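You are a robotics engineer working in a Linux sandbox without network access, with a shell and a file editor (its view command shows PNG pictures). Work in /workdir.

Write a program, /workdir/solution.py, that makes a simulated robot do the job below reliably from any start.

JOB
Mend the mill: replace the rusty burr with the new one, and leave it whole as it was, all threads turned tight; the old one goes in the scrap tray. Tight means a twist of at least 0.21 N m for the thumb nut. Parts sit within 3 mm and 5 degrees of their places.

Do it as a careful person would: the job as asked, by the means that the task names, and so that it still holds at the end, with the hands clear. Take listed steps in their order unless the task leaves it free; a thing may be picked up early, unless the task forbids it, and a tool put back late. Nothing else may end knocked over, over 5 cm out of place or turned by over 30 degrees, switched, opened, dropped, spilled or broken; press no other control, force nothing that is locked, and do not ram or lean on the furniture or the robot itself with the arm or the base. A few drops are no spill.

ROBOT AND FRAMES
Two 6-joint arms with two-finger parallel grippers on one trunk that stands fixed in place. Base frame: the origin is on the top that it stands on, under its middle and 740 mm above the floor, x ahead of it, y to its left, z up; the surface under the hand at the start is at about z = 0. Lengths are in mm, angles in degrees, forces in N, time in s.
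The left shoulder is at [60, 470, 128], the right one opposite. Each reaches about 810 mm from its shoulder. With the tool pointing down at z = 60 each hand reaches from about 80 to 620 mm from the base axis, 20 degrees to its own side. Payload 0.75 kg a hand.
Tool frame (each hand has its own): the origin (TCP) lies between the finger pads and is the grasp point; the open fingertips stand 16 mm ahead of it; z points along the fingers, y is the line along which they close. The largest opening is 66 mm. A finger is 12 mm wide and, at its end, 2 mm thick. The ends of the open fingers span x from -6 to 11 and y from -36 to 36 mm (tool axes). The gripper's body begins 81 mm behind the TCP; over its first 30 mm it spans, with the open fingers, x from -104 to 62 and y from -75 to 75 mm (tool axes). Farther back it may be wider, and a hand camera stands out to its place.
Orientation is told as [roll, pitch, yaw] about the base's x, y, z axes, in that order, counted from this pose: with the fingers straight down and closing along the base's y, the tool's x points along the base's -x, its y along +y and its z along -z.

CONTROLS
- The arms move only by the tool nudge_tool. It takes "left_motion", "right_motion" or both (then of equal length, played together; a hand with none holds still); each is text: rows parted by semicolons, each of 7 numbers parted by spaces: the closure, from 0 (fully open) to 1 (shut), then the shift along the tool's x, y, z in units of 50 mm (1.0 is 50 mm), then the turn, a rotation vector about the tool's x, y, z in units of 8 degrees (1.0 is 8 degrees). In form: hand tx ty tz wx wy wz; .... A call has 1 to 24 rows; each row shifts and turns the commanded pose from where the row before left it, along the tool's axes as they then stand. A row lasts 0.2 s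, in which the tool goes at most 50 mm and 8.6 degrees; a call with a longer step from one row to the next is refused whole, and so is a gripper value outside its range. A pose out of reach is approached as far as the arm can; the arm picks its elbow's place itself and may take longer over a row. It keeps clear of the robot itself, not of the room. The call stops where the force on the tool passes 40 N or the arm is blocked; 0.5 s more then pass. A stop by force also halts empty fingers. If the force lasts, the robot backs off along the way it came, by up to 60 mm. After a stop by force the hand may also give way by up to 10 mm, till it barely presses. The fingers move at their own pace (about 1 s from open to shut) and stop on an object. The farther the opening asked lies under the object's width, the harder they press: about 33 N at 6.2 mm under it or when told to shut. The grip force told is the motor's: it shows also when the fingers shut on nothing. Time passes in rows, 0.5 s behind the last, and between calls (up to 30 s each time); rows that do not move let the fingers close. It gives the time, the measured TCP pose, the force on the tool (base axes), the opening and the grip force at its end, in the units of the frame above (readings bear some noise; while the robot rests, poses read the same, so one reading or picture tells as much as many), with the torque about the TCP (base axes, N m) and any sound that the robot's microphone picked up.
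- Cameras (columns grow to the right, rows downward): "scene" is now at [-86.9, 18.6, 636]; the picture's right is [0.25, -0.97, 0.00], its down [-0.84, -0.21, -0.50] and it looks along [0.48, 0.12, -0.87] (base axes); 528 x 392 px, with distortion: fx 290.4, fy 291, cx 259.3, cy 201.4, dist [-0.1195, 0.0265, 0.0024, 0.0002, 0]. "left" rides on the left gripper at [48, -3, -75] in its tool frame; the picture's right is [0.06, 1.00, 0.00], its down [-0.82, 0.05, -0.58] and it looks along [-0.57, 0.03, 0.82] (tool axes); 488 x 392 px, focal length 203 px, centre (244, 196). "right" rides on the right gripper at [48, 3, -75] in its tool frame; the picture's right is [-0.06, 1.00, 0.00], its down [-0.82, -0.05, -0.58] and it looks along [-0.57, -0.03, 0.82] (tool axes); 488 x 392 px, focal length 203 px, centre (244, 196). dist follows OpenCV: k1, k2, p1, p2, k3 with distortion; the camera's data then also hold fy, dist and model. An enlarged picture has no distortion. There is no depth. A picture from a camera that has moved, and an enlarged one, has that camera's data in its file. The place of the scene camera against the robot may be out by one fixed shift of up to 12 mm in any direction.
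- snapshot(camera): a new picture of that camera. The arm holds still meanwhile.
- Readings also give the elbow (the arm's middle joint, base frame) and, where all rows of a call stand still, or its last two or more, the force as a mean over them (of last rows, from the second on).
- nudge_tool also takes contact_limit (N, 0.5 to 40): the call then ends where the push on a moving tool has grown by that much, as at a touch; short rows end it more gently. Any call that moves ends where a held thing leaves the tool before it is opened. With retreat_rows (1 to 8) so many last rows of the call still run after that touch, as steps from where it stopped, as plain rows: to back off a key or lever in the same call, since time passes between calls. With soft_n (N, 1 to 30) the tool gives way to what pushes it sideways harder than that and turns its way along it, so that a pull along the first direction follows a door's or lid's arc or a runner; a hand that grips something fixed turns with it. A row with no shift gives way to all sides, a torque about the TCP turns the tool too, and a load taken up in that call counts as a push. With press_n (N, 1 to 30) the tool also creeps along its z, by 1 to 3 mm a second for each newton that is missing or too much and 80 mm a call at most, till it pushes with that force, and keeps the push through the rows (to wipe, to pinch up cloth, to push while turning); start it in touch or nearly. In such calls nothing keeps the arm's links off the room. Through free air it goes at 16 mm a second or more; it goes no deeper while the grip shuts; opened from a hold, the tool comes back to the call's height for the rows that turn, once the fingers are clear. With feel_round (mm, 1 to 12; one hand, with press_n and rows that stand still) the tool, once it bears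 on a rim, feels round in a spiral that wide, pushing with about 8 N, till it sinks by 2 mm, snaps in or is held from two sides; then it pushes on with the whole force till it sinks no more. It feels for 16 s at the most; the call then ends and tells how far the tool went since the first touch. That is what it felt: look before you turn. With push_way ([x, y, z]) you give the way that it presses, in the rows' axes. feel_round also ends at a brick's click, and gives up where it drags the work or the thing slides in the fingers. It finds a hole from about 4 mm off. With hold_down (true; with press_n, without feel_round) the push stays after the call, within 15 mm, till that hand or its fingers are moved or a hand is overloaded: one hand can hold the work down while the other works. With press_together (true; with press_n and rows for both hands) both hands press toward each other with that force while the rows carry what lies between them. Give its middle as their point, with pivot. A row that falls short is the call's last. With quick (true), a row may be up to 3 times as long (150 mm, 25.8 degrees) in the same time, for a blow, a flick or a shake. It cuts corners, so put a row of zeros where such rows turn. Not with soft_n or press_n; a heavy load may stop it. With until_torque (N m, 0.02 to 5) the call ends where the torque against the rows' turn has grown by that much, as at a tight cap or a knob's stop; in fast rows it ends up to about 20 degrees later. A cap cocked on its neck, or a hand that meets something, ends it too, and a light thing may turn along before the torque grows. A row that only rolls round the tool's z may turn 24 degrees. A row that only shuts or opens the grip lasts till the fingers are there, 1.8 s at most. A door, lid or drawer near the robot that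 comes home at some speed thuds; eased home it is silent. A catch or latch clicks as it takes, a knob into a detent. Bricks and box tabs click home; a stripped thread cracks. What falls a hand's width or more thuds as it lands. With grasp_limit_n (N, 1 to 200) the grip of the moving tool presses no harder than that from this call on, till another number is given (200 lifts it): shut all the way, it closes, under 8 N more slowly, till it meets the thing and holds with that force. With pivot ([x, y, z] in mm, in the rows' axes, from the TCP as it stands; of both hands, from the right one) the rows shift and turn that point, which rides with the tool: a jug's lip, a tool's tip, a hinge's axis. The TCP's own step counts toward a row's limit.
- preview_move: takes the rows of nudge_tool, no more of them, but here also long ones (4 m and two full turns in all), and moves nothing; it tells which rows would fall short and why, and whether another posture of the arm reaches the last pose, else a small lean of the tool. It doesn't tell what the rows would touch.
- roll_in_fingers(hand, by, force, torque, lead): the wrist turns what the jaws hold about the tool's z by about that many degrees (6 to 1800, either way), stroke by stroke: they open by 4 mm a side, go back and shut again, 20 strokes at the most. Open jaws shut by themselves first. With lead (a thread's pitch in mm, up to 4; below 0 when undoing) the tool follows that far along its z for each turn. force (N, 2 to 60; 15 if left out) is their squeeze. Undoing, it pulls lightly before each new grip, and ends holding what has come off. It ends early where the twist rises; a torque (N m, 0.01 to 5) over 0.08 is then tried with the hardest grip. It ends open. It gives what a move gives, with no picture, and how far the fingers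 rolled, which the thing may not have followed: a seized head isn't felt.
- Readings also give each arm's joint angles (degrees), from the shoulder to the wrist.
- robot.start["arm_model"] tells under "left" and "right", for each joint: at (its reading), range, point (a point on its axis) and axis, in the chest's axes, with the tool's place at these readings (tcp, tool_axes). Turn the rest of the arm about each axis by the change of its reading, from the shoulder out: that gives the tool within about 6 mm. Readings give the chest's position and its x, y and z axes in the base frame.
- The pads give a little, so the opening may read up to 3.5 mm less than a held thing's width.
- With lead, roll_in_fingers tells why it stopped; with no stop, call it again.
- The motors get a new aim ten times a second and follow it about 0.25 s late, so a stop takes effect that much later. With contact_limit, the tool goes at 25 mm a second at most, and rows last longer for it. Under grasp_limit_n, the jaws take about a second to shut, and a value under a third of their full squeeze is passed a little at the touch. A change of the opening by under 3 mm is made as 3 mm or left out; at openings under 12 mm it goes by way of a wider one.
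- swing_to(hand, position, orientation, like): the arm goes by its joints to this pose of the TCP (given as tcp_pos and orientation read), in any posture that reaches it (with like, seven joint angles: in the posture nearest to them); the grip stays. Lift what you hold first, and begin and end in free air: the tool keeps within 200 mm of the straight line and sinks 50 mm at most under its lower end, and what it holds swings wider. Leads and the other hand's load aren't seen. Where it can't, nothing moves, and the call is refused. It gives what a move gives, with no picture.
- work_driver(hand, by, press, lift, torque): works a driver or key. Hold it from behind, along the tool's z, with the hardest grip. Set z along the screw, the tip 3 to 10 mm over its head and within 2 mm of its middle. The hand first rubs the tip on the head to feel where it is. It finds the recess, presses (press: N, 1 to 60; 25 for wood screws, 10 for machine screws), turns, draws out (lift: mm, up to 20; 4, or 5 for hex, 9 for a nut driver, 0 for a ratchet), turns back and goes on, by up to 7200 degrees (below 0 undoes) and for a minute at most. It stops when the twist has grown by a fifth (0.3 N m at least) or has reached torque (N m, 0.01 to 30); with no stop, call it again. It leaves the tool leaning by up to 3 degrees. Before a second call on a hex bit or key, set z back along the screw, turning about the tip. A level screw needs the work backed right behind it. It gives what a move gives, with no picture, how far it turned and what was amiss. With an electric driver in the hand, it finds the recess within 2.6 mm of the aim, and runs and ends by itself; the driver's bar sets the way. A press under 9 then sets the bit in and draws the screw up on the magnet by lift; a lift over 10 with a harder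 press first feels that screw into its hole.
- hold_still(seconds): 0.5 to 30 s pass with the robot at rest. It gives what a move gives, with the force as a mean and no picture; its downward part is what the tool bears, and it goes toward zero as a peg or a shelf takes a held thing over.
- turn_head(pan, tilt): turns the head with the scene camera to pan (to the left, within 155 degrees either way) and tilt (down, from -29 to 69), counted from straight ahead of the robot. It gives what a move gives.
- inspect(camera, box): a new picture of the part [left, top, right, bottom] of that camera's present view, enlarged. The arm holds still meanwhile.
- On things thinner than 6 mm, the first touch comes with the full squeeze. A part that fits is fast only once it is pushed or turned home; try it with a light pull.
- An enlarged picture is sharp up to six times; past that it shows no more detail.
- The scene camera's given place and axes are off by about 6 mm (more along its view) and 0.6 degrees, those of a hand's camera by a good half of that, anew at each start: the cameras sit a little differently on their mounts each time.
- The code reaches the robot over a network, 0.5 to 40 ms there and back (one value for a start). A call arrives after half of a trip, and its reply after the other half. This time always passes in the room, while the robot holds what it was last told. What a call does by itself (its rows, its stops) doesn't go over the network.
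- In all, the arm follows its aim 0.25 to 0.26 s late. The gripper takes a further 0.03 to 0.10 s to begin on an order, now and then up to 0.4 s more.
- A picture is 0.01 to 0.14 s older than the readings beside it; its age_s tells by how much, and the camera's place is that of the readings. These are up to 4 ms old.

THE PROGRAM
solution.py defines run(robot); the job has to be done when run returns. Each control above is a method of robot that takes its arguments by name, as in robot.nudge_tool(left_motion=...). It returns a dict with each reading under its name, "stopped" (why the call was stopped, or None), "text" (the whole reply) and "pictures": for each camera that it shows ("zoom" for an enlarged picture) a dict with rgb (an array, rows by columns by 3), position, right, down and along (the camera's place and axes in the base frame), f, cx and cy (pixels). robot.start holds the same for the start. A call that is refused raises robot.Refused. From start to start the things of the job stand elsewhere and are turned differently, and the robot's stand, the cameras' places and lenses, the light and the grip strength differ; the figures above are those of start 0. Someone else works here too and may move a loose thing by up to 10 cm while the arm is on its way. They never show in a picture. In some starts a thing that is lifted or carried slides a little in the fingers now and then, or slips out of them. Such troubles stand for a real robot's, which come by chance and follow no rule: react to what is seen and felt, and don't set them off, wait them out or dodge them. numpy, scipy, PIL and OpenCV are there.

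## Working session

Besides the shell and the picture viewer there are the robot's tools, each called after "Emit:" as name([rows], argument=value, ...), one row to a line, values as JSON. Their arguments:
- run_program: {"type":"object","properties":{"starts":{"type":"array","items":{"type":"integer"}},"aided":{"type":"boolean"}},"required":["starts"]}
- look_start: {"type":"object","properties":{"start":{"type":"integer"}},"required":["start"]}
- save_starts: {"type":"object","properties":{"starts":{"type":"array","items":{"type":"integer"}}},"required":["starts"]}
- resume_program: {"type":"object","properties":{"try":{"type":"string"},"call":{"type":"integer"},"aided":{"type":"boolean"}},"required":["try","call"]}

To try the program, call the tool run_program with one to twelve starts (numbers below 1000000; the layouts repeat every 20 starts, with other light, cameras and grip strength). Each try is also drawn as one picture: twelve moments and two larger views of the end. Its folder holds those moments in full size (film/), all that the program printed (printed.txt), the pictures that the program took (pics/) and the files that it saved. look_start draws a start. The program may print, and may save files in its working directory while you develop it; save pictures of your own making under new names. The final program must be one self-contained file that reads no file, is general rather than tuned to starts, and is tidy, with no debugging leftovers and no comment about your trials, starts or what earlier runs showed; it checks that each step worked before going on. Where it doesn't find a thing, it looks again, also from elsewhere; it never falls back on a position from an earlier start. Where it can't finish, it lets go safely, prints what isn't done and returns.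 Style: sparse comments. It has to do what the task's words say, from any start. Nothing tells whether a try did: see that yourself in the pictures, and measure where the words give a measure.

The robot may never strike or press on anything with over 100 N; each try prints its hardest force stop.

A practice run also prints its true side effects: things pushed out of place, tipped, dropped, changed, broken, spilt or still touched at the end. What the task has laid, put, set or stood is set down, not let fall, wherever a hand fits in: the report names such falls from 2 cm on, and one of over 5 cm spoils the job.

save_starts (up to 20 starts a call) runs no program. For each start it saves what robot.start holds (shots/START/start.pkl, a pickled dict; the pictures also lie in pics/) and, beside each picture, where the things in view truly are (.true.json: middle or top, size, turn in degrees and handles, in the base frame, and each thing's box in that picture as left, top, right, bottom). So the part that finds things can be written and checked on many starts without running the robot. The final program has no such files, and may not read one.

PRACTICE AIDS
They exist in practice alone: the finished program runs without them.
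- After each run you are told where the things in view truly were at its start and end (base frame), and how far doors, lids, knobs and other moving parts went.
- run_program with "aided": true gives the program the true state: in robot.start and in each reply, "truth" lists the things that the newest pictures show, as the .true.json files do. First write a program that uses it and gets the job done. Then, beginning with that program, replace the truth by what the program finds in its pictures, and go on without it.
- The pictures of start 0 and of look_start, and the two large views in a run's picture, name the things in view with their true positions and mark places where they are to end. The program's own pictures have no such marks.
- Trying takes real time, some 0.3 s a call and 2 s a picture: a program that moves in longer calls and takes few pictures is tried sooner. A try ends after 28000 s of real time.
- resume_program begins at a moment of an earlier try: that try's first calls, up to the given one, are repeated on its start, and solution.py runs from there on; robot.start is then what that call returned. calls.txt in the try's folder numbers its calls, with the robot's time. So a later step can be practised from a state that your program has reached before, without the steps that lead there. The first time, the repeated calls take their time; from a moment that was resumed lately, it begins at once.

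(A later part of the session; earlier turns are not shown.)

```bash
cd /workdir && sed -n 1,420p src/f_job.py
```

```text
# ---------------------------------------------------------------- the job

TIP, THREAD_START, PITCH = 198.0, 194.0, 1.0
STROKE, STRETCHED, TOPPLING = 320, -10, 132
TIGHT, AIM_TWIST, WRIST_FRICTION = 0.21, 0.29, 0.05
ANY_YAW = range(0, 360, 10)
NEARLY = [3, 3, 2, 0.4, 0.4, 0.5]


def pinch(height, ahead, pitch=0.0, aside=0.0):
    """A grip, in the part's frame: the pads meet it at that height, that far ahead of the TCP."""
    return hand_at([0, aside, height], 0, pitch) @ upright(-3, 0, -ahead)


def fan(height, ahead, pitches=range(-175, 180, 10), aside=0.0):
    return [pinch(height, ahead, pitch, aside) for pitch in pitches]


def grips_at(p, rolls, yaws, grips):
    return [frame(turn([roll, 0, 0]), p) @ upright(yaw=yaw) @ grip for roll, yaw, grip in product(rolls, yaws, grips)]


class Part(Thing):
    """A part of the mill, with its seat on the shaft and the heights where it can catch on the way there.

    Its holds are pairs of a width and grips: the first for working with it, the others for picking it up anyhow.
    """

    def __init__(self, name, shape, tint, radius, seat, gates, spare, holds, yaws=ANY_YAW):
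        super().__init__(name, shape, upright(z=seat))
        self.tint, self.radius, self.seat, self.gates = tint, radius, seat, gates
        self.spare, self.holds, self.yaws = spare, holds, yaws
        self.width, self.rest, self.lean, self.play = holds[0][0], seat, 0, 2.4
        self.centre = np.array([0, 0, shape.mid]) if yaws is ANY_YAW else np.array([41.0, 0, 5])
        self.knob = [] if yaws is ANY_YAW else corners(((77, -5, 19), (87, 5, 29)))
        self.lost = self.handled = self.balked = self.cramped = False
        self.blocked, self.absent = [], []

    @property
    def opening(self):
        return min(66, self.width + (10 if self.cramped else self.spare))

    def seated(self):
        lean = 8 if self.name == 'crank' else 5
        return (norm(self.T[:2, 3]) < self.play and self.seat - 4 < self.T[2, 3] < self.rest + 2.8
                and tilt(self.T) < lean and (self.yaws is ANY_YAW or abs(bearing(self.T[:3, 0])) < 10))

    def fallen(self):
        return tilt(self.pose()) > 33

    def handy(self, H):
        return tilt(H) > 108 and abs(H[2, 1]) < (0.8 if self.lean == TOPPLING else 0.5)

    def laying(self, grip):
        """The tool's pose for setting the part down at the origin from that grip, leaning as planned."""
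        axis = grip[:3, int(abs(grip[2, 1]) < 0.7)] if self.yaws is ANY_YAW else np.array([1.0, 0, 0])
        turns = [turn(side * self.lean * axis) for side in (1, -1)]
        T = max((frame(R, -R @ self.centre) for R in turns), key=lambda T: tilt(T @ grip))
        return raised(T, -self.shape.extent(T)[0]) @ grip

    def spread(self, shift, height, lean, turning):
        return [shift, shift, height, lean, lean, 0 if self.yaws is ANY_YAW else turning]


def make_parts():
    def by_ends(length, radius):
        return length, grips_at([0, 0, length / 2], [90], (0, 180), [pinch(radius, 9)])

    burr = 19, 97, (TIP, 188, 178), 13, [(37, fan(10, 11, (33, 40, 47))), (37, fan(10, 10)), by_ends(28, 1)]
    ring = [(52.5, fan(22, 5, (25, 35, 45))), (52.5, fan(17, 7)), by_ends(34, 18)]
    hopper = [(3.5, fan(45.5, 9, [0], -50.5) + fan(45.5, 9, [0], 50.5)),
              (3.5, fan(46, 10, range(-50, 51, 10), -50.5) + fan(46, 10, range(-50, 51, 10), 50.5)),
              (61, fan(4, 11, range(115, 250, 10)))]
    crank = [(20, [upright(yaw=yaw) @ pinch(5, 11.5) for yaw in (0, 180)]),
             (25.5, grips_at([82.3, 0, 26], [0], (90, 270), fan(0, 8, range(-125, 126, 10)))),
             (20, grips_at([0, 0, 5], [0], (0, 180), fan(0, 11.5, range(-45, 46, 15)))),
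             (10, grips_at([0, 0, 5], (90, -90), (0, 180), fan(0, 11, range(-45, 46, 15)))),
             (12, grips_at([56, 0, 2.5], [180], (0, 180), fan(0, 11.5, range(-45, 46, 15))))]
    nut = [(26.5, [pinch(10.5, 7.5)]), (26.5, fan(10.5, 7.5)), (26.5, fan(9, 12.5)), by_ends(16, 1)]
    return [Part('rusty burr', BURR, RUST, *burr), Part('new burr', BURR, STEEL, *burr),
            Part('ring burr', RING, STEEL, 27, 93, (97,), 14, ring),
            Part('hopper', HOPPER, BRASS, 52, 119, (127,), 20, hopper),
            Part('crank', CRANK, IRON, 55, 178, (TIP, 188), 18, crank, (0,)),
            Part('thumb nut', NUT, BRASS, 14, 188, (TIP,), 17, nut)]


class Job:
    def __init__(self, robot):
        self.robot, self.head = robot, Head(robot)
        self.arms = [Arm(robot, 'left'), Arm(robot, 'right')]
        self.mill = Thing('mill', MILL, np.eye(4))
        self.shaft = Thing('shaft', SHAFT, np.eye(4), self.mill)
        self.tray = Thing('scrap tray', TRAY, np.eye(4))
        self.fixed = [Thing('mast', MAST, np.eye(4))]
        self.fixed += [Thing('arm base', ARM_BASE, upright(*arm.shoulder[:2])) for arm in self.arms]
        self.parts = self.old, self.new, self.ring, self.hopper, self.crank, self.nut = make_parts()
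        for part in self.parts:
            part.on = self.mill
        self.nut.rest = THREAD_START
        self.new.on, self.new.lost = None, True
        self.threaded = self.tight = True
        self.checked, self.map, self.part = False, None, None
        self.failures = Trouble, robot.Refused, ValueError

    def on_mill(self):
        return [self.mill, self.shaft] + [p for p in self.parts if p.on is self.mill and not p.lost]

    def landmarks(self):
        covered = (self.ring, self.old, self.new) if self.hopper.on is self.mill else ()
        return [t for t in self.on_mill() if t not in covered]

    def in_sight(self):
        """All that can hide an edge."""
        parts = [p for p in self.parts if not p.lost or p.on is self.mill]
        return [self.mill, self.shaft] + parts + [arm.fingers for arm in self.arms]

    def straight(self, T):
        return norm(T[:2, 3] - self.mill.T[:2, 3]) < 6 and tilt(T) < 12

    def round_shaft(self, part):
        bore, z = min(part.shape.profile or [(4, 5)])
        p = apply(inv(self.mill.T) @ part.pose(), [0, 0, z])
        return norm(p[:2]) < bore + 3 and p[2] > part.seat - 15 and tilt(part.pose()) < 65

    def hung(self, part):
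        return part.on is self.mill and not part.cramped

    def in_hopper(self, part):
        """Whether the part lies loose in the hopper or across it."""
        here = inv(self.mill.T) @ part.pose()
        p, axis = apply(here, part.centre), np.linspace(120 * UP, (TIP - 5) * UP, 25)
        return (part in (self.crank, self.nut) and self.hopper.on is self.mill and norm(p[:2]) < 60 and p[2] > 127
                and part.shape.distance(apply(inv(here), axis)) > 0 and not self.round_shaft(part))

    # ------------------------------------------------------------ moving about

    def over_floor(self, T, width, floor):
        return apply(T, HAND_BODY)[:, 2].min() > floor + 16 and finger_bulk(width).extent(T)[0] > floor - 2

    def clearance(self, T, width, apart=None, on_shaft=False):
        """The room that the hand has at T; the fingers are known to fit round a part that is straight on the shaft."""
        if not self.over_floor(T, width, min(0, apart.shape.extent(apart.pose())[0]) if apart else 0):
            return 0.0
        body = apply(T, HAND_BODY)
        hand = body if on_shaft else np.vstack([body] + [apply(T, lattice(box)) for box in finger_bulk(width).boxes])
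        things = [self.mill, self.shaft, self.tray, *self.fixed]
        things += [p for p in self.parts if p is not apart and not p.lost and p.on not in self.arms]
        close = [self.shaft] + [self.hopper] * bool(apart and apart.cramped and apart.on is self.mill)
        rooms = [t.shape.distance(apply(inv(t.pose()), body if t in close else hand)) for t in things]
        return min(rooms + [finger_room(apply(inv(T) @ t.pose(), t.shape.skin), width) for t in close if not on_shaft])

    def aloft(self, T, part=None, grip=None):
        """T at the height where the hand, with the part in that grip, passes over the mill."""
        low = T[2, 3] - 22 if part is None else part.shape.extent(T @ inv(grip))[0]
        top = max(t.shape.extent(t.pose())[1] for t in (self.shaft, *self.parts) if t.on is self.mill and t is not part)
        return raised(T, top + 12 - low)

    def stance(self, arm, part, T, grip, yaws, leeway=0):
        """The handiest pose of the tool for that grip on the part at T, or None; yaw 0 gets the leeway."""
        options = []
        for yaw in yaws:
            H = T @ upright(yaw=yaw) @ grip
            swing = abs(wrap(bearing(-H[:3, 0]) - arm.azimuth(H[:3, 3]))) - leeway * (yaw == 0)
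            lean = 180 - tilt(H)
            cost = swing * (0.1 + lean / 100) + lean + 200 * abs(H[2, 1])
            cost += 150 * sum(abs(H[:3, 1] @ way) > 0.8 for way in part.blocked)
            cost += 0.4 * norm(gap(arm.true, H)[3:]) * (norm(gap(arm.true, H)[:3]) < 130)
            if part.handy(H):
                options.append((cost, H))
        options.sort(key=lambda option: option[0])
        on_shaft, centred = self.straight(T), self.hung(part) and norm(T[:2, 3] - self.mill.T[:2, 3]) < 40
        for (room, margin), (_, H) in product(((15, 4), (4, 4), (1, 0), (1, STRETCHED)), options):
            level = upright(*(self.mill.T if centred else T)[:3, 3], bearing((H @ inv(grip))[:3, 0])) @ grip
            top = self.aloft(level if tilt(T) < 10 or centred else H, part, grip)
            if self.clearance(H, part.opening, part, on_shaft) > room and self.within_reach(arm, H, top, margin):
                hover = moved(H, 55 * self.way_out(arm, part, H))
                if not arm.outward(H).any() or arm.clears_body(raised(hover, top[2, 3] - hover[2, 3]), hover, H):
                    return H
        return None

    def way_out(self, arm, part, H):
        """The direction in which the hand comes to a part at H and leaves again."""
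        if arm.outward(H).any():
            way = UP + unit(arm.outward(H))
            return unit(way - (way @ H[:3, 1]) * H[:3, 1])
        return unit(UP * (H[2, 0] < 0) - H[:3, 2]) if part.fallen() and part.on is None else UP

    def within_reach(self, arm, T, top, margin=4):
        return arm.reaches(T, top, margin=margin) and all(
            t.shape.distance(apply(inv(t.pose()), arm.forearm(T))) > 55 for t in self.on_mill() + self.fixed[:1])

    def held(self, arm):
        return next((p for p in self.parts if p.on is arm), None)

    def travel(self, arm, T):
        """Up, across and down to T, with the other arm out of the way."""
        self.park(*(other for other in self.arms if other is not arm))
        self.fly(arm, T)

    def overhead(self, arm, T, margin=STRETCHED):
        """Where a flight to or from T is level: higher for a load, which may droop, and nearer if the arm needs it."""
        part = self.held(arm)
        rise = self.aloft(T, *((part, inv(part.T)) if part else ()))[2, 3] - T[2, 3]
        high, level = [raised(T, max(0, rise + more)) for more in (24, 16, 8) if part], raised(T, max(0, rise))
        ease = np.r_[80 * unit(np.r_[arm.shoulder[:2] - T[:2, 3], 0]), 50 * np.cross(UP, T[:3, 2])]
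        eased = [moved(level, ease * k * way) for k in np.arange(17) / 16 for way in np.repeat(np.eye(2), 3, 1)]
        options = [(P, 0) for P in high] + [(P, margin) for P in eased]
        return next((P for P, margin in options if arm.reaches(P, margin=margin)), level)

    def fly(self, arm, T):
        part, q = self.held(arm), arm.joints_for(T)
        if q is None:
            raise Trouble('a pose is out of reach')
        out = arm.outward(arm.true)
        if norm(out) > 5:
            arm.move(moved(arm.true, out + 0.6 * norm(out) * UP), step=15)
        path = [self.overhead(arm, arm.true, 0), self.overhead(arm, T)]
        if abs(q[5] - arm.q[5]) > 80:
            between = arm.chain.forward((q + arm.q) / 2 + arm.offsets)[0]
            path.insert(1, frame(between[:3, :3], (path[0][:3, 3] + path[1][:3, 3]) / 2))
        arm.move(*path, T, step=30 if part else 38)
        if part:
            self.check_held(arm, part)

    def check_held(self, arm, part):
        """A thin wall leaves too small an opening to tell by, and swings in the fingers, so that is looked at."""
        seen = part.width < 6 and self.measure_held(arm, part, [arm.look()])
        if arm.width < 1.5 and not seen:
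            raise Slip('the %s is not in the fingers' % part.name)

    def park(self, *arms):
        for arm in arms:
            T = hand_at([arm.shoulder[0] + 230, arm.shoulder[1], 300], 0)
            if norm(gap(arm.true, T)) > 30:
                self.fly(arm, T)

    def view_pose(self, arm, target, forward, ahead, pitch=0.0, swing=0.0):
        """A pose that has the target that far ahead of the tool and forward of its axis."""
        for more, aside in product(range(0, 50, 5), (0, 20, -20)):
            T = hand_at(target, arm.azimuth(target) + swing + aside, pitch + more) @ upright(forward, 0, -ahead)
            if self.clearance(T, 66) > 15 and self.within_reach(arm, T, self.aloft(T)):
                return T
        raise Trouble('no place to look from')

    # ------------------------------------------------------------ finding things

    def survey(self):
        """Finds the mill and the tray with the scene camera and maps the bare table."""
        self.park(*self.arms)
        for pan in (None, 0, 25, -25):
            if pan is not None:
                self.robot.turn_head(pan=pan, tilt=60)
            pic = self.head.look()
            if self.find_mill(pic) and self.find_tray(pic):
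                self.find_leaflet(pic)
                self.map = self.map or Map(pic)
                self.arms.sort(key=lambda arm: norm(arm.shoulder[:2] - self.mill.T[:2, 3]))
                return
        raise Trouble('the mill or the scrap tray was not found')

    def find_mill(self, pic):
        mill = self.mill
        things = [t for t in self.landmarks() if t is not self.crank]
        if self.map is None:
            places = [upright(x, y) for x in range(120, 500, 80) for y in range(-400, 401, 80)]
            start = seek(pic, mill, [self.hopper, self.nut], places, 28)[0][1]
            guesses = [start @ upright(yaw=a) for a in range(0, 90, 10)]
        else:
            guesses = [moved(erect(mill.T), [x, y, -mill.T[2, 3], 0, 0, a])
                       for x, y, a in product((-70, 0, 70), (-70, 0, 70), range(-40, 41, 10))]
        mill.T = seek(pic, mill, things, guesses, 22)[0][1]
        spread = {mill: [15, 15, 10, 0.6, 0.6, 5]}
        fit([pic], spread, things)
        near = self.head.look(apply(mill.T, [0, 0, 110]), 2.8)
        fit([near], spread, things, widths=(6, 4, 2.5, 1.5, 1))
        found = share(*things) > 0.45
        if self.map is None:
            options = []
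            for T in [mill.T @ upright(yaw=a) for a in range(0, 360, 90)]:
                mill.T = T
                fit([near], {mill: [0.3] * 6}, [self.crank], things, (2, 1.2))
                options.append((share(self.crank), T))
            mill.T = max(options, key=lambda option: option[0])[1]
            log('crank', [round(o[0], 2) for o in options])  #DEV
        note('mill', [near], self.on_mill(), share(*things), mill.T[:3, 3], bearing(mill.T[:3, 0]), tilt(mill.T))  #DEV
        if found:
            level = erect(mill.T)
            level[2, 3] = 0
            correction = level @ inv(mill.T)
            self.head.error, pic.T, mill.T = correction @ self.head.error, correction @ pic.T, level
        return found

    def find_tray(self, pic):
        T = Map(pic, 18).tray()
        if T is not None:
            self.tray.T = T
        return T is not None

    def find_leaflet(self, pic):
        page = Thing('page', LEAFLET_OUTLINE, np.eye(4))
        guesses = [upright(x, y, 0, a) for x, y, a in product((400, 480, 560), range(-320, 321, 80), range(-30, 31, 6))]
        page.T = seek(pic, page, [page], guesses, 22)[0][1]
        fit([pic], {page: [10, 10, 3, 1, 3, 4]}, [page])
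        log('leaflet', share(page), apply(page.T, [96, 0, 133]), bearing(page.T[:3, 0]))  #DEV
        if share(page) > 0.42:
            self.fixed[3:] = [Thing('leaflet', LEAFLET, erect(page.T, 130))]

    def calibrate(self, arm):
        """Learns the arm's errors from views of the mill, which the scene camera checks has stayed put."""
        for _ in range(3):
            if arm.views:
                return
            self.park(*self.arms)
            for yaw in np.array([45, 0, -45]) * -np.sign(arm.shoulder[1]):
                arm.move(hand_at(arm.true[:3, 3], yaw))
                if arm.find_mount():
                    break
            self.survey()
            anchor = self.mill.T
            for forward, ahead, pitch in ((130, 150, 0), (140, 100, 25), (30, 110, 0)):
                self.travel(arm, self.view_pose(arm, apply(anchor, [0, 0, 150]), forward, ahead, pitch))
                information = self.measure(arm, 120, 1.8, [8, 8, 8, 3, 3, 3], 20 if arm.views else 45)[1]
                if information is not None:
                    arm.learn(self.mill.T, information, anchor, MILL.mid)
                self.mill.T = anchor
            self.survey()
            if len(arm.views) < 2 or norm(gap(anchor, self.mill.T)) > 4:
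                arm.views = []
        if not arm.views:
            raise Trouble('the %s hand does not see the mill' % arm.hand)

    def measure(self, arm, height, zoom, spread, reach=0, free=None):
        """Fits the mill, and any free parts, to new pictures; their information is None if it isn't there."""
        mill, things, others = self.mill, self.landmarks(), self.in_sight()
        wide, part, kept = arm.look(), self.held(arm), self.mill.T
        if reach:
            guesses = [mill.T @ upright(yaw=a) for a in (0, -4, 4, -8, 8)]
            mill.T = seek(wide, mill, things, guesses, reach, others, level=False)[0][1]
            fit([wide], {mill: spread}, things, others)
        pics = [wide, arm.look(apply(mill.T, [0, 0, height]), zoom)]
        if part and not self.measure_held(arm, part, pics):
            mill.T = kept
            raise Stuck('the %s has shifted in the fingers' % part.name)
        information = refine(pics, {mill: spread, **(free or {})}, things, others, (8, 6, 4, 3, 2, 1.5, 1, 1))
        note('sight', pics, things + [part] * bool(part), 'all %.2f' % share(*things), ' '.join('%s %.2f' % (t.name[:3], share(t)) for t in things), mill.T[:3, 3], rotvec(mill.T[:3, :3]), *['%s %s' % (t.name, gap(np.eye(4), t.T).round(1)) for t in free or ()], others=others)  #DEV
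        return pics, information if share(*things) > 0.4 else None

    def sight(self, arm, height, zoom=2.0, free=None):
        """Brings the mill's pose, as this hand sees it at that height, up to date; gives the pictures."""
        kept = {t: t.T for t in self.on_mill()}
        for spread, reach in ((NEARLY, 0), ([8, 8, 3, 0.5, 0.5, 3], 50)):
            pics, information = self.measure(arm, height, zoom, spread, reach, free)
            stands = tilt(self.mill.T) < 3 and abs(self.mill.T[2, 3]) < 6
            if information is not None and (stands if reach else share(*self.landmarks()) > 0.55):
                self.mill.T = erect(self.mill.T, height)
                return pics
            for thing, T in kept.items():
                thing.T = T
        raise Astray('the mill is not where it was')

    def measure_held(self, arm, part, pics):
        """Fits the part's pose in the fingers, where it may have slid or swung; tells whether it is there."""
        others, kept = self.in_sight(), part.T
        spread = {part: part.spread(1.5, 1.5, 3, 2)}
        refine(pics, spread, [part], others)
        best = share(part), part.T
        if best[0] < 0.7:
            axis = np.eye(6)[3 if part is self.hopper else 4]
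            shifted = [raised(arm.true, -slid) @ jog(np.eye(4), swing * axis, 10) @ kept
                       for swing, slid in product((0, -7, 7, -14, 14, -22, 22, -32, 32, -44, 44), (0, 6, 12, 18))]
            for _, T in seek(pics[0], part, [part], shifted, 12, others, level=False)[:4]:
                part.T = inv(arm.true) @ T
                refine(pics, spread, [part], others)
                best = max(best, (share(part) - 0.03, part.T), key=lambda b: b[0])
        part.T = best[1] if best[0] > 0.42 else kept
        log('held', part.name, best[0], gap(kept, part.T), 'at', part.T[:3, 3])  #DEV
        return best[0] > 0.42

    def floor_under(self, pic, uv, height):
        """Where the middle of a loose thing at that pixel is, on the mill's lid or else on the table."""
        p = pic.on_level(uv, 93 + height)
        on_lid = np.abs(apply(inv(self.mill.T), p)[:2]).max() < 63
        return p if on_lid else pic.on_level(uv, 3 + height)

    def recognise(self, pics, part, uv, reach, floor=None):
        """The part's best pose near that pixel of the last picture, however it lies, and its score."""
        if part.yaws is ANY_YAW:
            steps = {0: 360, 22: 30, 45: 30, 60: 10, 90: 20, 120: 20, 150: 20, 180: 360}
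            turns = [turn([0, 0, yaw]) @ turn([0, lean, 0]) for lean in steps for yaw in range(0, 360, steps[lean])]
        else:
            rests = product((0, 90, 180, 270), range(-60, 61, 20)) if floor else ((0, 0), (72, 3), (-72, 3), (180, -16))
            turns = [turn([0, 0, yaw]) @ turn([0, pitch, 0]) @ turn([roll, 0, 0])
                     for roll, pitch in rests for yaw in range(0, 360, 10)]
        guesses, others = [], self.in_sight()
        for R in turns:
            T = frame(R, -R @ part.centre)
            height = -part.shape.extent(T)[0]
            place = pics[-1].on_level(uv, floor + height) if floor else self.floor_under(pics[-1], uv, height)
            guesses.append(moved(T, place))
        found = seek(pics[-1], part, [part], guesses, reach, others)
        options = []
        for _, T in found[:7] + [next(f for f in found if tilt(f[1]) < 1)]:
            part.T = T
            fit(pics, {part: part.spread(5, 5, 10, 8)}, [part], others, (5, 3, 2, 1.3, 1))
            options.append((pics[-1].likeness(part, others) + 0.05 * (tilt(part.T) < 30) - self.doubt(part), part.T))
        score, part.T = max(options, key=lambda option: option[0])
        note('recognise', pics, [part], part.name, score, part.T[:3, 3], tilt(part.T), [(round(s, 2), round(tilt(T))) for s, T in options], others=others)  #DEV
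        return score

    def doubt(self, part):
        """What speaks against a loose part at its pose: another thing is there, or a closer look didn't show it."""
        middle = apply(part.T, part.centre)
        core = [middle, [*middle[:2], part.shape.extent(part.T)[0] + 7]]
        taken = any(t.shape.distance(apply(inv(t.pose()), core)) < (20 if t in self.fixed else 3)
                    for t in self.in_sight()[:-2] + self.fixed if t is not part)
        taken = taken and not self.round_shaft(part) and not self.in_hopper(part)
        return 0.3 * taken + 0.12 * sum(norm(p - middle) < 25 for p in part.absent)
```

```bash
cd /workdir && sed -n 420,760p src/f_job.py
```

```text
    def covered(self, pic, p):
        """Whether a known thing is what the picture shows at that point."""
        p = self.floor_under(pic, pic.project(p), p[2] - 3)
        return any(t.shape.hides(apply(inv(t.pose()), pic.T[:3, 3]), apply(inv(t.pose()), [p]))[0]
                   for t in self.in_sight())

    def pick_out(self, camera, part, likely, count, tried):
        """Tries the patches of the part's tint in that camera's view; tells whether one is the part."""
        wide = camera.look()
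        seen = Map(wide, part.centre[2])
        blobs = [(score - (norm(xy - likely[:2]) / 600 if likely is not None else 0), xy)
                 for score, xy in seen.blobs(part.tint, min(part.radius, 18 if part is self.crank else 52))
                 if (self.map.top[self.map.cell(xy)] or norm(xy - self.mill.T[:2, 3]) < 190)
                 and not self.covered(wide, np.r_[xy, part.centre[2]])]
        if likely is not None and seen.seen[seen.cell(likely)]:
            blobs.append((0.3, likely[:2]))
        best = 0.0, part.T
        blobs = [(score - 0.3 * sum(norm(xy - old) < 15 for old in tried), xy) for score, xy in blobs]
        for _, xy in sorted(blobs, key=lambda blob: -blob[0])[:count]:
            tried.append(xy)
            p = np.r_[xy, part.centre[2]]
            size = wide.f * part.radius / norm(p - wide.T[:3, 3])
            near = camera.look(p, np.clip(70 / size, 1.2, 6))
            reach = int(min(130, 2 * size * near.f / wide.f))
            score = self.recognise([near], part, near.project(p), reach)
            best = max(best, (score, part.T), key=lambda b: b[0])
            if score > 0.68:
                break
        part.T = best[1]
        return best[0] > 0.55

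    def search(self, part):
        """Looks for a part whose place is not known: on the mill, from the head, then from the hands."""
        part.put_on(None)
        last, likely = part.T, apply(part.T, part.centre) if part.handled else None
        arm, middle = max(self.arms, key=lambda arm: bool(arm.views)), apply(part.T, part.centre)
        if arm.views and middle[2] > 100 and norm(middle[:2] - self.mill.T[:2, 3]) < 150 and self.inspect(arm, part):
            return
        part.on, part.T, tried = None, last, []
        self.survey()
        if not (part is self.old and self.in_tray(part)
                or any(self.pick_out(camera, part, likely, count, tried) for camera, count in self.lookouts())):
            part.T = last
            raise Trouble('the %s was not found' % part.name)
        middle = apply(part.T, part.centre)
        if self.round_shaft(part):
            self.calibrate(arm)
            if not self.inspect(arm, part):
                part.absent.append(middle)
        else:
            part.lost = part.cramped = False
            if part is self.old and (np.abs(apply(inv(self.tray.T), middle)) < [48, 38, 35]).all():
                part.put_on(self.tray)

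    def in_tray(self, part):
        middle = apply(self.tray.T, [0, 0, 18])
        pic = self.head.look(middle, 6)
        return self.recognise([pic], part, pic.project(middle), 110) > 0.6

    def lookouts(self):
        """Aims one camera after another at the table."""
        yield self.head, 4
        for pan, down in ((35, 66), (-35, 66), (80, 66), (-80, 66), (0, 60)):
            self.robot.turn_head(pan=pan, tilt=down)
            yield self.head, 3
        for arm, (x, y) in product(self.arms, ((0, 0), (90, 0), (0, 130), (0, -130), (-130, 0), (60, 300), (60, -300))):
            try:
                self.calibrate(arm)
                self.travel(arm, self.view_pose(arm, self.mill.T[:3, 3] + [x, y, 0], 20, 270, 10))
            except Trouble:
                continue
            yield arm, 3

    # ------------------------------------------------------------ taking and laying down

    def choose(self, part, goal):
        """An arm and a grip that take the part to the goal, or else to a better place and posture on the table."""
        (part.width, grips), pose, part.lean = part.holds[0], part.pose(), 0
        fallen = part.fallen() and not self.hung(part)
        for goal, arm, grip in product((goal, None), self.arms, () if fallen or part.cramped else grips):
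            if self.stance(arm, part, pose, grip, part.yaws) is not None and \
                    (goal is None or self.stance(arm, part, goal, grip, part.yaws) is not None):
                return arm, grip, False
        leans = (14, 24, 32, 90, TOPPLING) if fallen else (0,)
        holds = part.holds[1:2] * (not self.straight(pose)) if self.hung(part) else part.holds[1:]
        for part.lean, (part.width, grips) in product(leans, holds):
            options = []
            for grip, arm in product(grips, self.arms):
                end = part.laying(grip)
                if not part.handy(end) or not self.over_floor(end, part.opening, 1):
                    continue
                H = self.stance(arm, part, pose, grip, part.yaws)
                if H is not None:
                    cost = (180 - tilt(H)) ** 2 + (180 - tilt(end)) ** 2 + 400 * self.arms.index(arm)
                    options.append((cost + 100 * max(0, 12 - self.clearance(H, part.opening, part)), arm, grip))
            if options:
                return (*min(options, key=lambda option: option[0])[1:], True)
        if part.on is self.mill:
            raise Trouble('the %s cannot be reached on the mill' % part.name)
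        part.absent.append(apply(pose, part.centre))
        part.lost = True
        raise Awkward('the %s is out of reach' % part.name)

    def locate(self, arm, part):
        """Measures a loose part from above it."""
        others, wide, expected = self.in_sight(), arm.look(), apply(part.T, part.centre)
        part.T = seek(wide, part, [part], [part.T], 25, others)[0][1]
        best = 0.0, part.T
        for again in (False, True):
            if again and (best[0] > 0.58 or self.recognise([wide], part, wide.project(expected), 90) < 0.45):
                break
            middle = apply(part.T, part.centre)
            pics = [wide, arm.look(middle, np.clip(norm(middle - wide.T[:3, 3]) / part.radius / 2.5, 1.3, 4))]
            for part.T in [part.T] + [jog(part.T, np.array([0, 0, 0, 180, 0, 0]), 10.5)] * (part is self.nut):
                refine(pics, {part: part.spread(5, 5, 5, 5)}, [part], others, (6, 4, 2.5, 1.5, 1))
                note('locate', pics, [part], part.name, share(part), part.T[:3, 3], tilt(part.T), others=others)  #DEV
                sunk = np.clip(-2 - part.shape.extent(part.T)[0], 0, 3)
                best = max(best, (pics[-1].likeness(part, others) - 0.06 * sunk, part.T), key=lambda b: b[0])
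        part.T = best[1]
        if best[0] < 0.43:
            part.absent.append(expected)
            part.lost = True
            raise Awkward('the %s is not where it was' % part.name)

    def locate_askew(self, arm, part):
        """Measures a part on the mill that is not straight on the shaft."""
        part.lost = True
        pics = self.sight(arm, 150, 2 if part is self.nut else 1.3)
        refine(pics, {part: part.spread(3, 3, 5, 5)}, [part], self.in_sight(), (6, 4, 2.5, 1.5, 1))
        note('askew', pics, [part], part.name, share(part), gap(np.eye(4), part.T), tilt(part.T), others=self.in_sight())  #DEV
        part.lost = share(part) < 0.42
        if part.lost:
            part.absent.append(apply(part.pose(), part.centre))
            raise Awkward('the %s is not where it was' % part.name)

    def take(self, arm, part, grip):
        """Looks at the part from above, grips it and lifts it clear."""
        mounted, lean = part.on is self.mill, tilt(part.pose())
        for attempt in range(5):
            H = self.stance(arm, part, part.pose(), grip, part.yaws)
            if H is None or abs(tilt(part.pose()) - lean) > 25 or attempt == 4:
                raise Awkward('the %s needs another grip' % part.name)
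            way = self.way_out(arm, part, H)
            hover = moved(H, (25 if mounted else 55) * way)
            if mounted and not attempt:
                hover = self.overhead(arm, hover)
            away = gap(arm.true, hover)
            if attempt and norm(away[:3]) < 8 and norm(away[3:]) < 25:
                break
            arm.closure = 1 - part.opening / 66
            if attempt and norm(away) < 45:
                arm.move(hover, step=15)
            else:
                self.travel(arm, hover)
            if not mounted:
                self.locate(arm, part)
            elif self.straight(part.pose()):
                self.sight(arm, part.T[2, 3] + part.shape.mid, free={part: part.spread(0.7, 1, 2, 1)})
            else:
                self.locate_askew(arm, part)
        part.blocked.append(H[:3, 1])
        try:
            self.close_in(arm, part, H, way)
        except Short:
            if norm(gap(arm.true, H)[:3]) > 7:
                raise
        arm.grip(0)
        tlog(part)  #DEV
        if not part.width - 4 < arm.width < part.width + 3:
            raise Slip('the fingers missed the %s' % part.name)
        part.put_on(arm)
        part.handled, part.blocked, part.absent = True, [], []
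        part.T[1, 3] = inv(grip)[1, 3]
        if mounted and not part.cramped:
            self.draw_off(arm, part)
        else:
            arm.move(raised(arm.true, 65 if part.cramped else 30), step=10)
        part.cramped = False
        self.check_held(arm, part)

    def close_in(self, arm, part, H, way):
        """Brings the open fingers round the part, stopping just short of what they touch."""
        arm.move(moved(H, 14 * way), step=10)
        drag, short = max(arm.force[2], 3), 0.0
        if not arm.arrived(1.2):
            arm.settle(moved(H, 14 * way), 1.2, 3)
        for _ in range(4):
            arm.move(raised(H, short), step=6)
            if arm.force[2] > drag + 4 or arm.miss()[2] > 4.5:
                short += 1.5 + max(0, arm.miss()[2] - 1)
                log('touch', part.name, short, arm.force, arm.miss())  #DEV
            elif arm.arrived(1.0):
                break
            if short > 5:
                arm.move(moved(H, 40 * way), step=10)
                raise Awkward('something is in the way of the fingers at the %s' % part.name)

    def on_axis(self, part, z):
        """The tool's pose that has the held part on the shaft's axis at that height."""
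        yaw = bearing((inv(self.mill.T) @ part.pose())[:3, 0]) if part.yaws is ANY_YAW else 0
        return self.mill.T @ upright(0, 0, z, yaw) @ inv(part.T)

    def height(self, part):
        return float((inv(self.mill.T) @ part.pose())[2, 3])

    def draw_off(self, arm, part):
        """Slides the held part up the shaft, rocking it where it binds."""
        if not self.straight(part.pose()):
            lift = part.gates[-1] + 4 - part.shape.extent(inv(self.mill.T) @ part.pose())[0]
            arm.move(raised(arm.true, np.clip(lift, 2, 25)), step=4, free=False)
            arm.move(self.on_axis(part, self.height(part)), step=4, free=False)
        here = inv(self.mill.T) @ part.pose()
        level = self.mill.T @ erect(here, part.shape.mid) @ inv(part.T)
        if tilt(here) > 1.5:
            arm.move(level, step=4, free=False)
        snug = part in (self.crank, self.nut)
        rise, rocks = 0.0, [0, 0] if part is self.nut else [1.5, -1.5, 3, -3]
        while self.height(part) < TIP + 2:
            rise += 4 if rise < 8 or snug else min(12, TIP + 6 - self.height(part))
            if not snug and self.height(part) > TIP - 14 and not arm.reaches(raised(level, rise), margin=STRETCHED):
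                break
            arm.move(raised(level, rise), step=6, free=False)
            while arm.miss()[2] < (-5.5 if snug else -16) or arm.force[2] < -14:
                if not rocks:
                    arm.move(raised(arm.true, -2), free=False)
                    self.set_down(arm, part, arm.goal, self.height(part) - part.seat, self.mill)
                    self.threaded = part is self.nut
                    raise Stuck('the %s does not come off' % part.name)
                rock = jog(np.eye(4), np.array([0, 0, 0, 0, rocks.pop(0), 0]), 10)
                arm.move(raised(level @ rock, rise - 4), raised(level @ rock, rise), step=3, free=False)

    def touch_down(self, arm, part, H, floor=0.0):
        """Sets the held part down where it would be with the tool at H."""
        middle, place = apply(part.pose(), part.centre), apply(H @ part.T, part.centre)
        self.measure_held(arm, part, [arm.look(), arm.look(middle, 2 if part.radius < 30 else 1.3)])
        for part.lean in (part.lean, 14, 24, 32, 90):
            end = part.laying(inv(part.T))
            end = upright(*place[:2], floor, bearing(H[:3, 1]) - bearing(end[:3, 1])) @ end
            if part.handy(end) and self.over_floor(end, part.opening, -3) and arm.reaches(end, margin=0):
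                H = end
                break
        arm.settle(raised(H, 11), 1.5, 2)
        self.set_down(arm, part, raised(H, 11), 11, None)
        part.lost = part.lean > 45
        if not part.lost:
            part.T = erect(part.T)
            part.T[2, 3] = floor

    def set_down(self, arm, part, T, height, on):
        """Lowers the tool from T till the part, about that high over its place, stands, and lets go."""
        arm.begin_descent()
        for drop in np.arange(2.5, height + 18, 2.5):
            if arm.sink(raised(T, -drop)) > (2 if drop > height - 4 else 4.5):
                break
        log('down', part.name, part.pose()[:3, 3], tilt(part.pose()))  #DEV
        self.let_go(arm, part, on)

    def let_go(self, arm, part, on):
        part.put_on(on)
        arm.grip(part.opening)
        closing = arm.true[:3, 1]
        ends = [moved(arm.true, rise * unit(UP - closing[2] * closing)) for rise in (45, 35, 25)]
        arm.move(next((T for T in ends if arm.reaches(T, margin=STRETCHED)), ends[-1]), step=12)
        tlog(part)  #DEV

    def free_spot(self, arm, part):
        """The tool's pose for setting the held part down on bare table."""
        xy, room = self.map.xy[::5, ::5].reshape(-1, 2), self.map.room[::5, ::5].ravel()
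        away = lambda p: np.linalg.norm(xy - p[:2], axis=1)
        room = np.min([room, away(arm.shoulder) - 150, away(self.mill.T[:3, 3]) - 95, away(self.tray.T[:3, 3]) - 65], 0)
        cost = away(self.mill.T[:3, 3]) + 0.5 * np.abs(away(arm.shoulder) - 340)
        for other in self.parts:
            if other.on is None and other is not part and not other.lost:
                room = np.minimum(room, away(apply(other.T, other.centre)) - other.radius)
        for thing in (self.new, self.tray):
            cost += np.maximum(0, 150 + part.radius - away(thing.pose()[:3, 3])) * (3 if part is self.hopper else 1)
        cost += 3 * np.maximum(0, part.radius + 55 - room) + 3 * np.maximum(0, 210 - away(self.mill.T[:3, 3]))
        cost += 3 * np.maximum(0, 280 - away(np.zeros(2))) * part.balked
        for margin, lift in ((20, 0), (8, 0), (8, 8)):
            fits = np.flatnonzero(room > max(part.radius, 28) + margin + 2)
            for k in fits[np.argsort(cost[fits])][:400]:
                H = self.stance(arm, part, upright(*xy[k], lift), part.laying(inv(part.T)), range(0, 360, 20))
                if H is not None and self.clearance(H, part.opening, part) > margin and all(
                        self.map.room[self.map.cell(p)] > 6 for p in apply(H, [[-110, y, -81] for y in (-75, 0, 75)])):
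                    return H
        raise Trouble('no room to lay down the %s' % part.name)

    def lay_aside(self, arm, part):
        H = self.free_spot(arm, part)
        self.travel(arm, raised(H, 30))
        self.touch_down(arm, part, H)

    def scrap(self, arm, part):
        for _ in range(3):
            place = raised(self.tray.T, 4)
            H = self.stance(arm, part, place, inv(part.T), ANY_YAW)
            if H is None:
                raise Trouble('the scrap tray is out of reach')
            self.travel(arm, raised(H, 70))
            if self.see_tray(arm) and norm(self.tray.T[:2, 3] - place[:2, 3]) < 25:
                break
        else:
            raise Astray('the scrap tray is not where it was')
        H = moved(H, self.tray.T[:3, 3] - place[:3, 3] + [0, 0, 4])
        arm.move(raised(H, 30), step=15)
        self.touch_down(arm, part, H, 4)
        part.put_on(self.tray)

    def see_tray(self, arm):
        pic, tray, others = arm.look(), self.tray, self.in_sight()
        kept = tray.T
        guesses = [moved(kept, [x, y, 0, 0, 0, a])
                   for x, y, a in product((-60, 0, 60), (-60, 0, 60), range(-30, 31, 10))]
        red = Map(pic, 15)
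        inside = np.array([*product((-35, 0, 35), (-25, 0, 25), [0])], float)
        mask = red.tinted(RED)
        ranked = [(score + np.mean([mask[red.cell(p)] for p in apply(T, inside)]), T)
                  for score, T in seek(pic, tray, [tray], guesses, 40, others)]
        score, tray.T = max(ranked, key=lambda r: r[0])
        fit([pic], {tray: [8, 8, 1, 0, 0, 6]}, [tray], others)
        note('tray', [pic], [tray], score, share(tray), gap(kept, tray.T), others=others)  #DEV
        if score < 0.8:
            tray.T = kept
        return score >= 0.8

    # ------------------------------------------------------------ putting parts on the shaft

    def slide_on(self, arm, part):
        """Threads the held part on the shaft, looking before each narrow place, and lets it go on its seat."""
        H = self.stance(arm, part, self.mill.T @ upright(z=part.seat), inv(part.T), part.yaws, 25)
        if H is None:
            raise Trouble('the %s cannot be brought to the mill' % part.name)
        part.play += 0.4
        self.travel(arm, self.overhead(arm, raised(H, TIP + 14 - part.seat)))
        self.sight(arm, TIP)
        arm.settle(self.on_axis(part, TIP + 8), 1.2)
        if part.gates[0] < TIP:
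            self.sight(arm, TIP)
            self.feed(arm, part, part.gates[0] + 9)
        for _ in range(6):
```

```bash
cd /workdir && sed -n 760,1070p src/f_job.py
```

```text
        for _ in range(6):
            self.sight(arm, min(self.height(part), TIP), 2.5 if part.gates[0] == TIP else 1.4)
            if self.feed(arm, part, part.rest - 7):
                break
            arm.move(raised(arm.true, 7), step=4, free=False)
        else:
            raise Stuck('the %s does not go on' % part.name)
        log('seated', part.name, gap(self.mill.T, part.pose()))  #DEV
        self.let_go(arm, part, self.mill)
        if not self.inspect(arm, part):
            raise Slip('the %s is not on the shaft' % part.name)

    def feed(self, arm, part, lowest):
        """Lowers the held part along the shaft, stirring it where it catches; tells whether it got down."""
        T, z, stirs, width = self.on_axis(part, 0), self.height(part), 0, arm.width
        arm.begin_descent()
        while z > lowest:
            fine = any(-20 < z - gate < 11 for gate in part.gates) or z < part.rest + 10
            z = max(lowest, z - (2.5 if fine else 7))
            load = arm.sink(raised(T, z), z > part.gates[-1] - 3)
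            if arm.width > width + 1.3 or norm(arm.miss()[:2]) > 6:
                log('levers', part.name, arm.width, width, arm.miss())  #DEV
                return False
            if load > (2 if fine else 3.5):
                log('bears', part.name, load, stirs, arm.trim, gap(self.mill.T, part.pose()))  #DEV
                if self.height(part) < part.rest + min(4.5, 0.6 * (part.gates[-1] - part.rest)):
                    return True
                stirs += 1
                rock = part is self.crank
                if stirs > 5 or all(arm.stir(radius, radius * rock) > load - 0.8 for radius in (3, 4.5)):
                    return False
        return True

    def inspect(self, arm, part):
        """Measures where the part is on the shaft; tells whether it is there at all."""
        part.on, part.T, part.lost, part.cramped, arm.closure = self.mill, upright(z=part.seat), True, False, 0.0
        self.travel(arm, self.view_pose(arm, apply(self.mill.T, [0, 0, part.seat + 15]), 70, 110, 15))
        height, others, best = part.seat + 15, self.in_sight(), (0.0, part.T)
        pics = self.sight(arm, height, 1.8 if part.radius < 30 else 1.3)
        heights = (THREAD_START, part.seat, TIP) if part is self.nut else (part.seat, *part.gates)
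        for z, yaw in product(heights, [0] if part.yaws is ANY_YAW else range(0, 360, 10)):
            part.T = upright(z=z, yaw=yaw)
            fit(pics, {part: part.spread(1.5, 1.5, 4, 4)}, [part], others, (5, 3, 2, 1.3, 1))
            best = max(best, (share(part), part.T), key=lambda b: b[0])
            if best[0] > 0.7:
                break
        part.T, part.lost = best[1], best[0] < 0.5
        if not part.lost:
            refine(pics, {self.mill: NEARLY}, self.landmarks(), self.in_sight())
            fit(pics, {part: part.spread(1, 1, 4, 4)}, [part], self.in_sight())
            self.mill.T = erect(self.mill.T, height)
        note('inspect', pics, [part], part.name, best[0], share(part), gap(np.eye(4), part.T), part.seated(), others=others)  #DEV
        tlog(part, self.mill)  #DEV
        if part.seated() and part is not self.nut:
            part.T = part.T if part is self.crank else erect(part.T, part.shape.mid)
            part.T[2, 3] = part.seat
        return not part.lost or self.find_askew(arm, part)

    def find_askew(self, arm, part):
        """Looks from above for a part that hangs cocked on the shaft or has fallen into the hopper."""
        floor = {self.nut: 129, self.crank: 135, self.hopper: 121}.get(part, 100)
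        middle, best = [0, 0, floor + part.radius / 2], (0.0, None)
        for swing in (0, 60, -60):
            part.on, part.T = self.mill, upright(z=part.seat)
            self.travel(arm, self.view_pose(arm, apply(self.mill.T, [0, 0, 165]), 20, 110, 0, swing))
            pics = self.sight(arm, middle[2], 2 if part.radius < 30 else 1.3)
            part.on, p = None, apply(self.mill.T, middle)
            reach = pics[-1].f * (50 if part is self.crank else 28) / norm(p - pics[-1].T[:3, 3])
            score = self.recognise(pics, part, pics[-1].project(p), int(reach), floor + self.mill.T[2, 3])
            if self.round_shaft(part) or self.in_hopper(part):
                best = max(best, (score, inv(self.mill.T) @ part.T), key=lambda b: b[0])
            if best[0] > 0.65:
                break
        part.on, part.lost = self.mill, best[0] < 0.5
        part.T = upright(z=part.seat) if part.lost else best[1]
        part.cramped = not part.lost and self.in_hopper(part)
        return not part.lost

    # ------------------------------------------------------------ the thumb nut

    def over_nut(self, arm, way):
        """The tool's pose on the nut at the start of a stroke."""
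        p = apply(self.mill.T, [0, 0, self.nut.T[2, 3] + 19])
        return hand_at(p, arm.azimuth(p) + way * STROKE / 2)

    def meet_nut(self, arm, way):
        arm.closure = 1 - 40 / 66
        self.travel(arm, raised(self.over_nut(arm, way), 22))
        self.see_nut(arm)
        arm.settle(raised(self.over_nut(arm, way), 14), 1.2)

    def see_nut(self, arm):
        """Measures the nut, which marks the axis, and the crank, which droops while the nut is loose."""
        nut, crank = self.nut, self.crank
        self.sight(arm, TIP, 2.5, {nut: [0.5, 0.5, 3, 0, 0, 0], crank: [0, 0, 0, 0, 3, 0]})
        self.mill.T, nut.T = self.mill.T @ upright(*nut.T[:2, 3]), upright(z=nut.T[2, 3])
        crank.T = frame(turn([0, np.clip(rotvec(crank.T[:3, :3])[1], 0, 5), 0]), [0, 0, crank.seat])

    def grip_nut(self, arm, way):
        arm.settle(self.over_nut(arm, way), 0.8, 3, step=6)
        arm.grip(0)
        if abs(arm.width - self.nut.width) > 3.5:
            raise Slip('the fingers missed the thumb nut')

    def stroke(self, arm, way, press=0.0, **options):
        """One turn of the wrist with the nut in the fingers; tells whether it went all the way."""
        self.grip_nut(arm, way)
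        advance, q = way * PITCH * STROKE / 360, arm.q[5]
        whole = arm.roll(way * STROKE, advance + press, **options)
        self.nut.T = raised(self.nut.T, -PITCH * (arm.q[5] - q) / 360)
        tlog(self.nut, self.crank)  #DEV
        return whole

    def wind_back(self, arm, way):
        arm.grip(40)
        arm.roll(-way * STROKE / 2 - arm.q[5])

    def unscrew(self, arm):
        self.meet_nut(arm, -1)
        for count in range(14):
            loose = self.nut.T[2, 3] > THREAD_START - 0.5
            self.stroke(arm, -1)
            self.nut.T[2, 3] = min(self.nut.T[2, 3], THREAD_START)
            if loose:
                break
            self.wind_back(arm, -1)
            if count % 2 == 0:
                self.see_nut(arm)
        self.threaded = False
        self.leave_nut(arm)

    def leave_nut(self, arm):
        arm.grip(self.nut.opening)
        arm.move(raised(arm.true, 25), step=10)

    def screw_on(self, arm):
        nut = self.nut
        self.meet_nut(arm, 1)
        self.threaded = True
        for _ in range(14):
            z = nut.T[2, 3]
            press, rate = (1.5 if z > THREAD_START - 1.5 else 0), (10 if z < nut.seat + 1.6 else 23.9)
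            if not self.stroke(arm, 1, press, rate=rate, until_torque=0.1):
                self.wind_back(arm, 0)
                arm.square_up()
                self.see_nut(arm)
                if nut.T[2, 3] > nut.seat + 3:
                    self.unscrew(arm)
                    raise Stuck('the thumb nut binds on its thread')
                if self.tighten(arm):
                    self.tight = True
                    return self.leave_nut(arm)
            self.wind_back(arm, 1)
            self.see_nut(arm)
        raise Stuck('the thumb nut does not come tight')

    def tighten(self, arm):
        """Turns the nut in small steps till the wrist feels it tight, short of where the pads would slip."""
        self.grip_nut(arm, 0)
        twists = []
        while len(twists) < 24 and sum(t > 0.2 for t in twists) < 7:
            arm.roll(2)
            twists.append(-np.mean([arm.feel() for _ in range(2)]) - WRIST_FRICTION)
            log('tighten', arm.q[5], twists[-1], arm.width)  #DEV
            tlog(self.nut, self.mill)  #DEV
            if min(twists[-2:]) > AIM_TWIST:
                break
        return max(twists) > TIGHT + 0.03

    # ------------------------------------------------------------ the order of the work

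    def kept(self):
        """The parts that are on the mill as they should end."""
        kept = []
        for part, wanted in zip(self.on_mill()[2:], self.parts[1:]):
            if part is not wanted or not part.seated():
                break
            kept.append(part)
        return kept

    def goal(self, part):
        """Where the part goes next; None is the bare table."""
        if part is self.old:
            return raised(self.tray.T, 4)
        below = [p for p in self.on_mill()[2:] if p is not part]
        ready = below == self.kept()[:len(below)] and part is self.parts[1 + len(below)] and self.old.on is self.tray
        return self.mill.T @ upright(z=part.seat) if ready and not part.balked else None

    def fetch(self, part):
        self.part = part
        part.balked = False
        arm, grip, part.balked = self.choose(part, self.goal(part))
        self.calibrate(arm)
        self.take(arm, part, grip)

    def deliver(self, arm, part):
        self.part, goal = part, self.goal(part)
        if goal is None or self.stance(arm, part, goal, inv(part.T), part.yaws) is None:
            self.lay_aside(arm, part)
        elif part is self.old:
            self.scrap(arm, part)
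        else:
            self.slide_on(arm, part)

    def work_nut(self, work):
        self.part, self.tight = self.nut, False
        for margin, arm in product((4, STRETCHED), self.arms):
            if self.within_reach(arm, self.over_nut(arm, 0), raised(self.over_nut(arm, 0), 22), margin):
                self.calibrate(arm)
                return work(arm)
        raise Trouble('the thumb nut is out of reach')

    def step(self):
        """Does the next thing that is needed; tells whether there was one."""
        stack, kept = self.on_mill()[2:], self.kept()
        held = [p for p in self.parts if p.on in self.arms]
        lost = [p for p in self.parts if p.lost]
        self.part = None
        if held:
            self.deliver(held[0].on, held[0])
        elif lost:
            self.search(lost[0])
        elif stack != kept and self.nut in stack and self.threaded:
            self.work_nut(self.unscrew)
        elif stack != kept:
            self.fetch(self.crank if self.nut.cramped and self.crank in stack else stack[-1])
        elif self.old.on is not self.tray:
            self.fetch(self.old)
        elif self.nut not in kept:
            self.fetch(self.parts[1 + len(kept)])
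        elif not self.tight:
            self.work_nut(self.screw_on)
        elif not self.checked:
            self.checked = self.old.lost = True
        else:
            return False
        return True

    def recover(self, trouble):
        """Gets the hand clear and finds out how things stand."""
        if isinstance(trouble, Awkward):
            return
        if isinstance(trouble, Astray):
            return self.survey()
        part = self.part
        for arm in self.arms:
            held = self.held(arm)
            if held and not isinstance(trouble, Slip):
                held.balked = True
                if self.straight(held.pose()) or self.round_shaft(held):
                    self.draw_off(arm, held)
            elif part and (held or norm(arm.true[:3, 3] - part.pose()[:3, 3]) < 150):
                part.put_on(None)
                part.lost = True
                arm.grip(max(arm.width, min(arm.width + 14, part.opening)))
                arm.move(raised(arm.true, 30), step=10)

    def mend(self):
        troubles = []
        for _ in range(150):
            try:
                if troubles and troubles[-1]:
                    self.recover(troubles[-1])
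                    troubles.append(None)
                checkpoint(self, 'step%d' % DEV['calls'])  #DEV
                if not self.step():
                    return
            except self.failures as trouble:
                print(trouble)
                log('TROUBLE', type(trouble).__name__, trouble, self.part and self.part.name)  #DEV
                tlog(*self.parts, self.mill)  #DEV
                troubles.append(trouble)
                patience = 5 if isinstance(trouble, (Slip, Stuck, Awkward, Astray)) else 2
                if [str(t) for t in troubles].count(str(trouble)) > patience:
                    return

    def lay_down(self, arm):
        if self.held(arm):
            self.lay_aside(arm, self.held(arm))

    def lower(self, arm):
        part = self.held(arm)
        if part and arm.width > 1.5:
            self.set_down(arm, part, arm.true, part.shape.extent(part.pose())[0], None)

    def release(self, arm):
        if self.held(arm):
            self.held(arm).put_on(None)
        arm.grip(min(arm.width + 14, 66))

    def finish(self):
        """Sets down what a hand still holds, if need be right where it is, and takes the hands away."""
        for arm, action in product(self.arms, (self.lay_down, self.lower, self.release, self.park)):
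            try:
                action(arm)
            except self.failures as trouble:
                print(trouble)
        undone = ['the %s is not in its place' % p.name for p in self.parts[1:] if p not in self.kept()]
        undone += ['the thumb nut is not tight'] * (not self.tight)
        undone += ['the rusty burr is not seen in the scrap tray'] * (self.old.on is not self.tray)
        print('Not done: ' + '; '.join(undone) if undone else 'The mill is mended.')


def run(robot):
    job = Job(robot)
    job.mend()
    job.finish()
```

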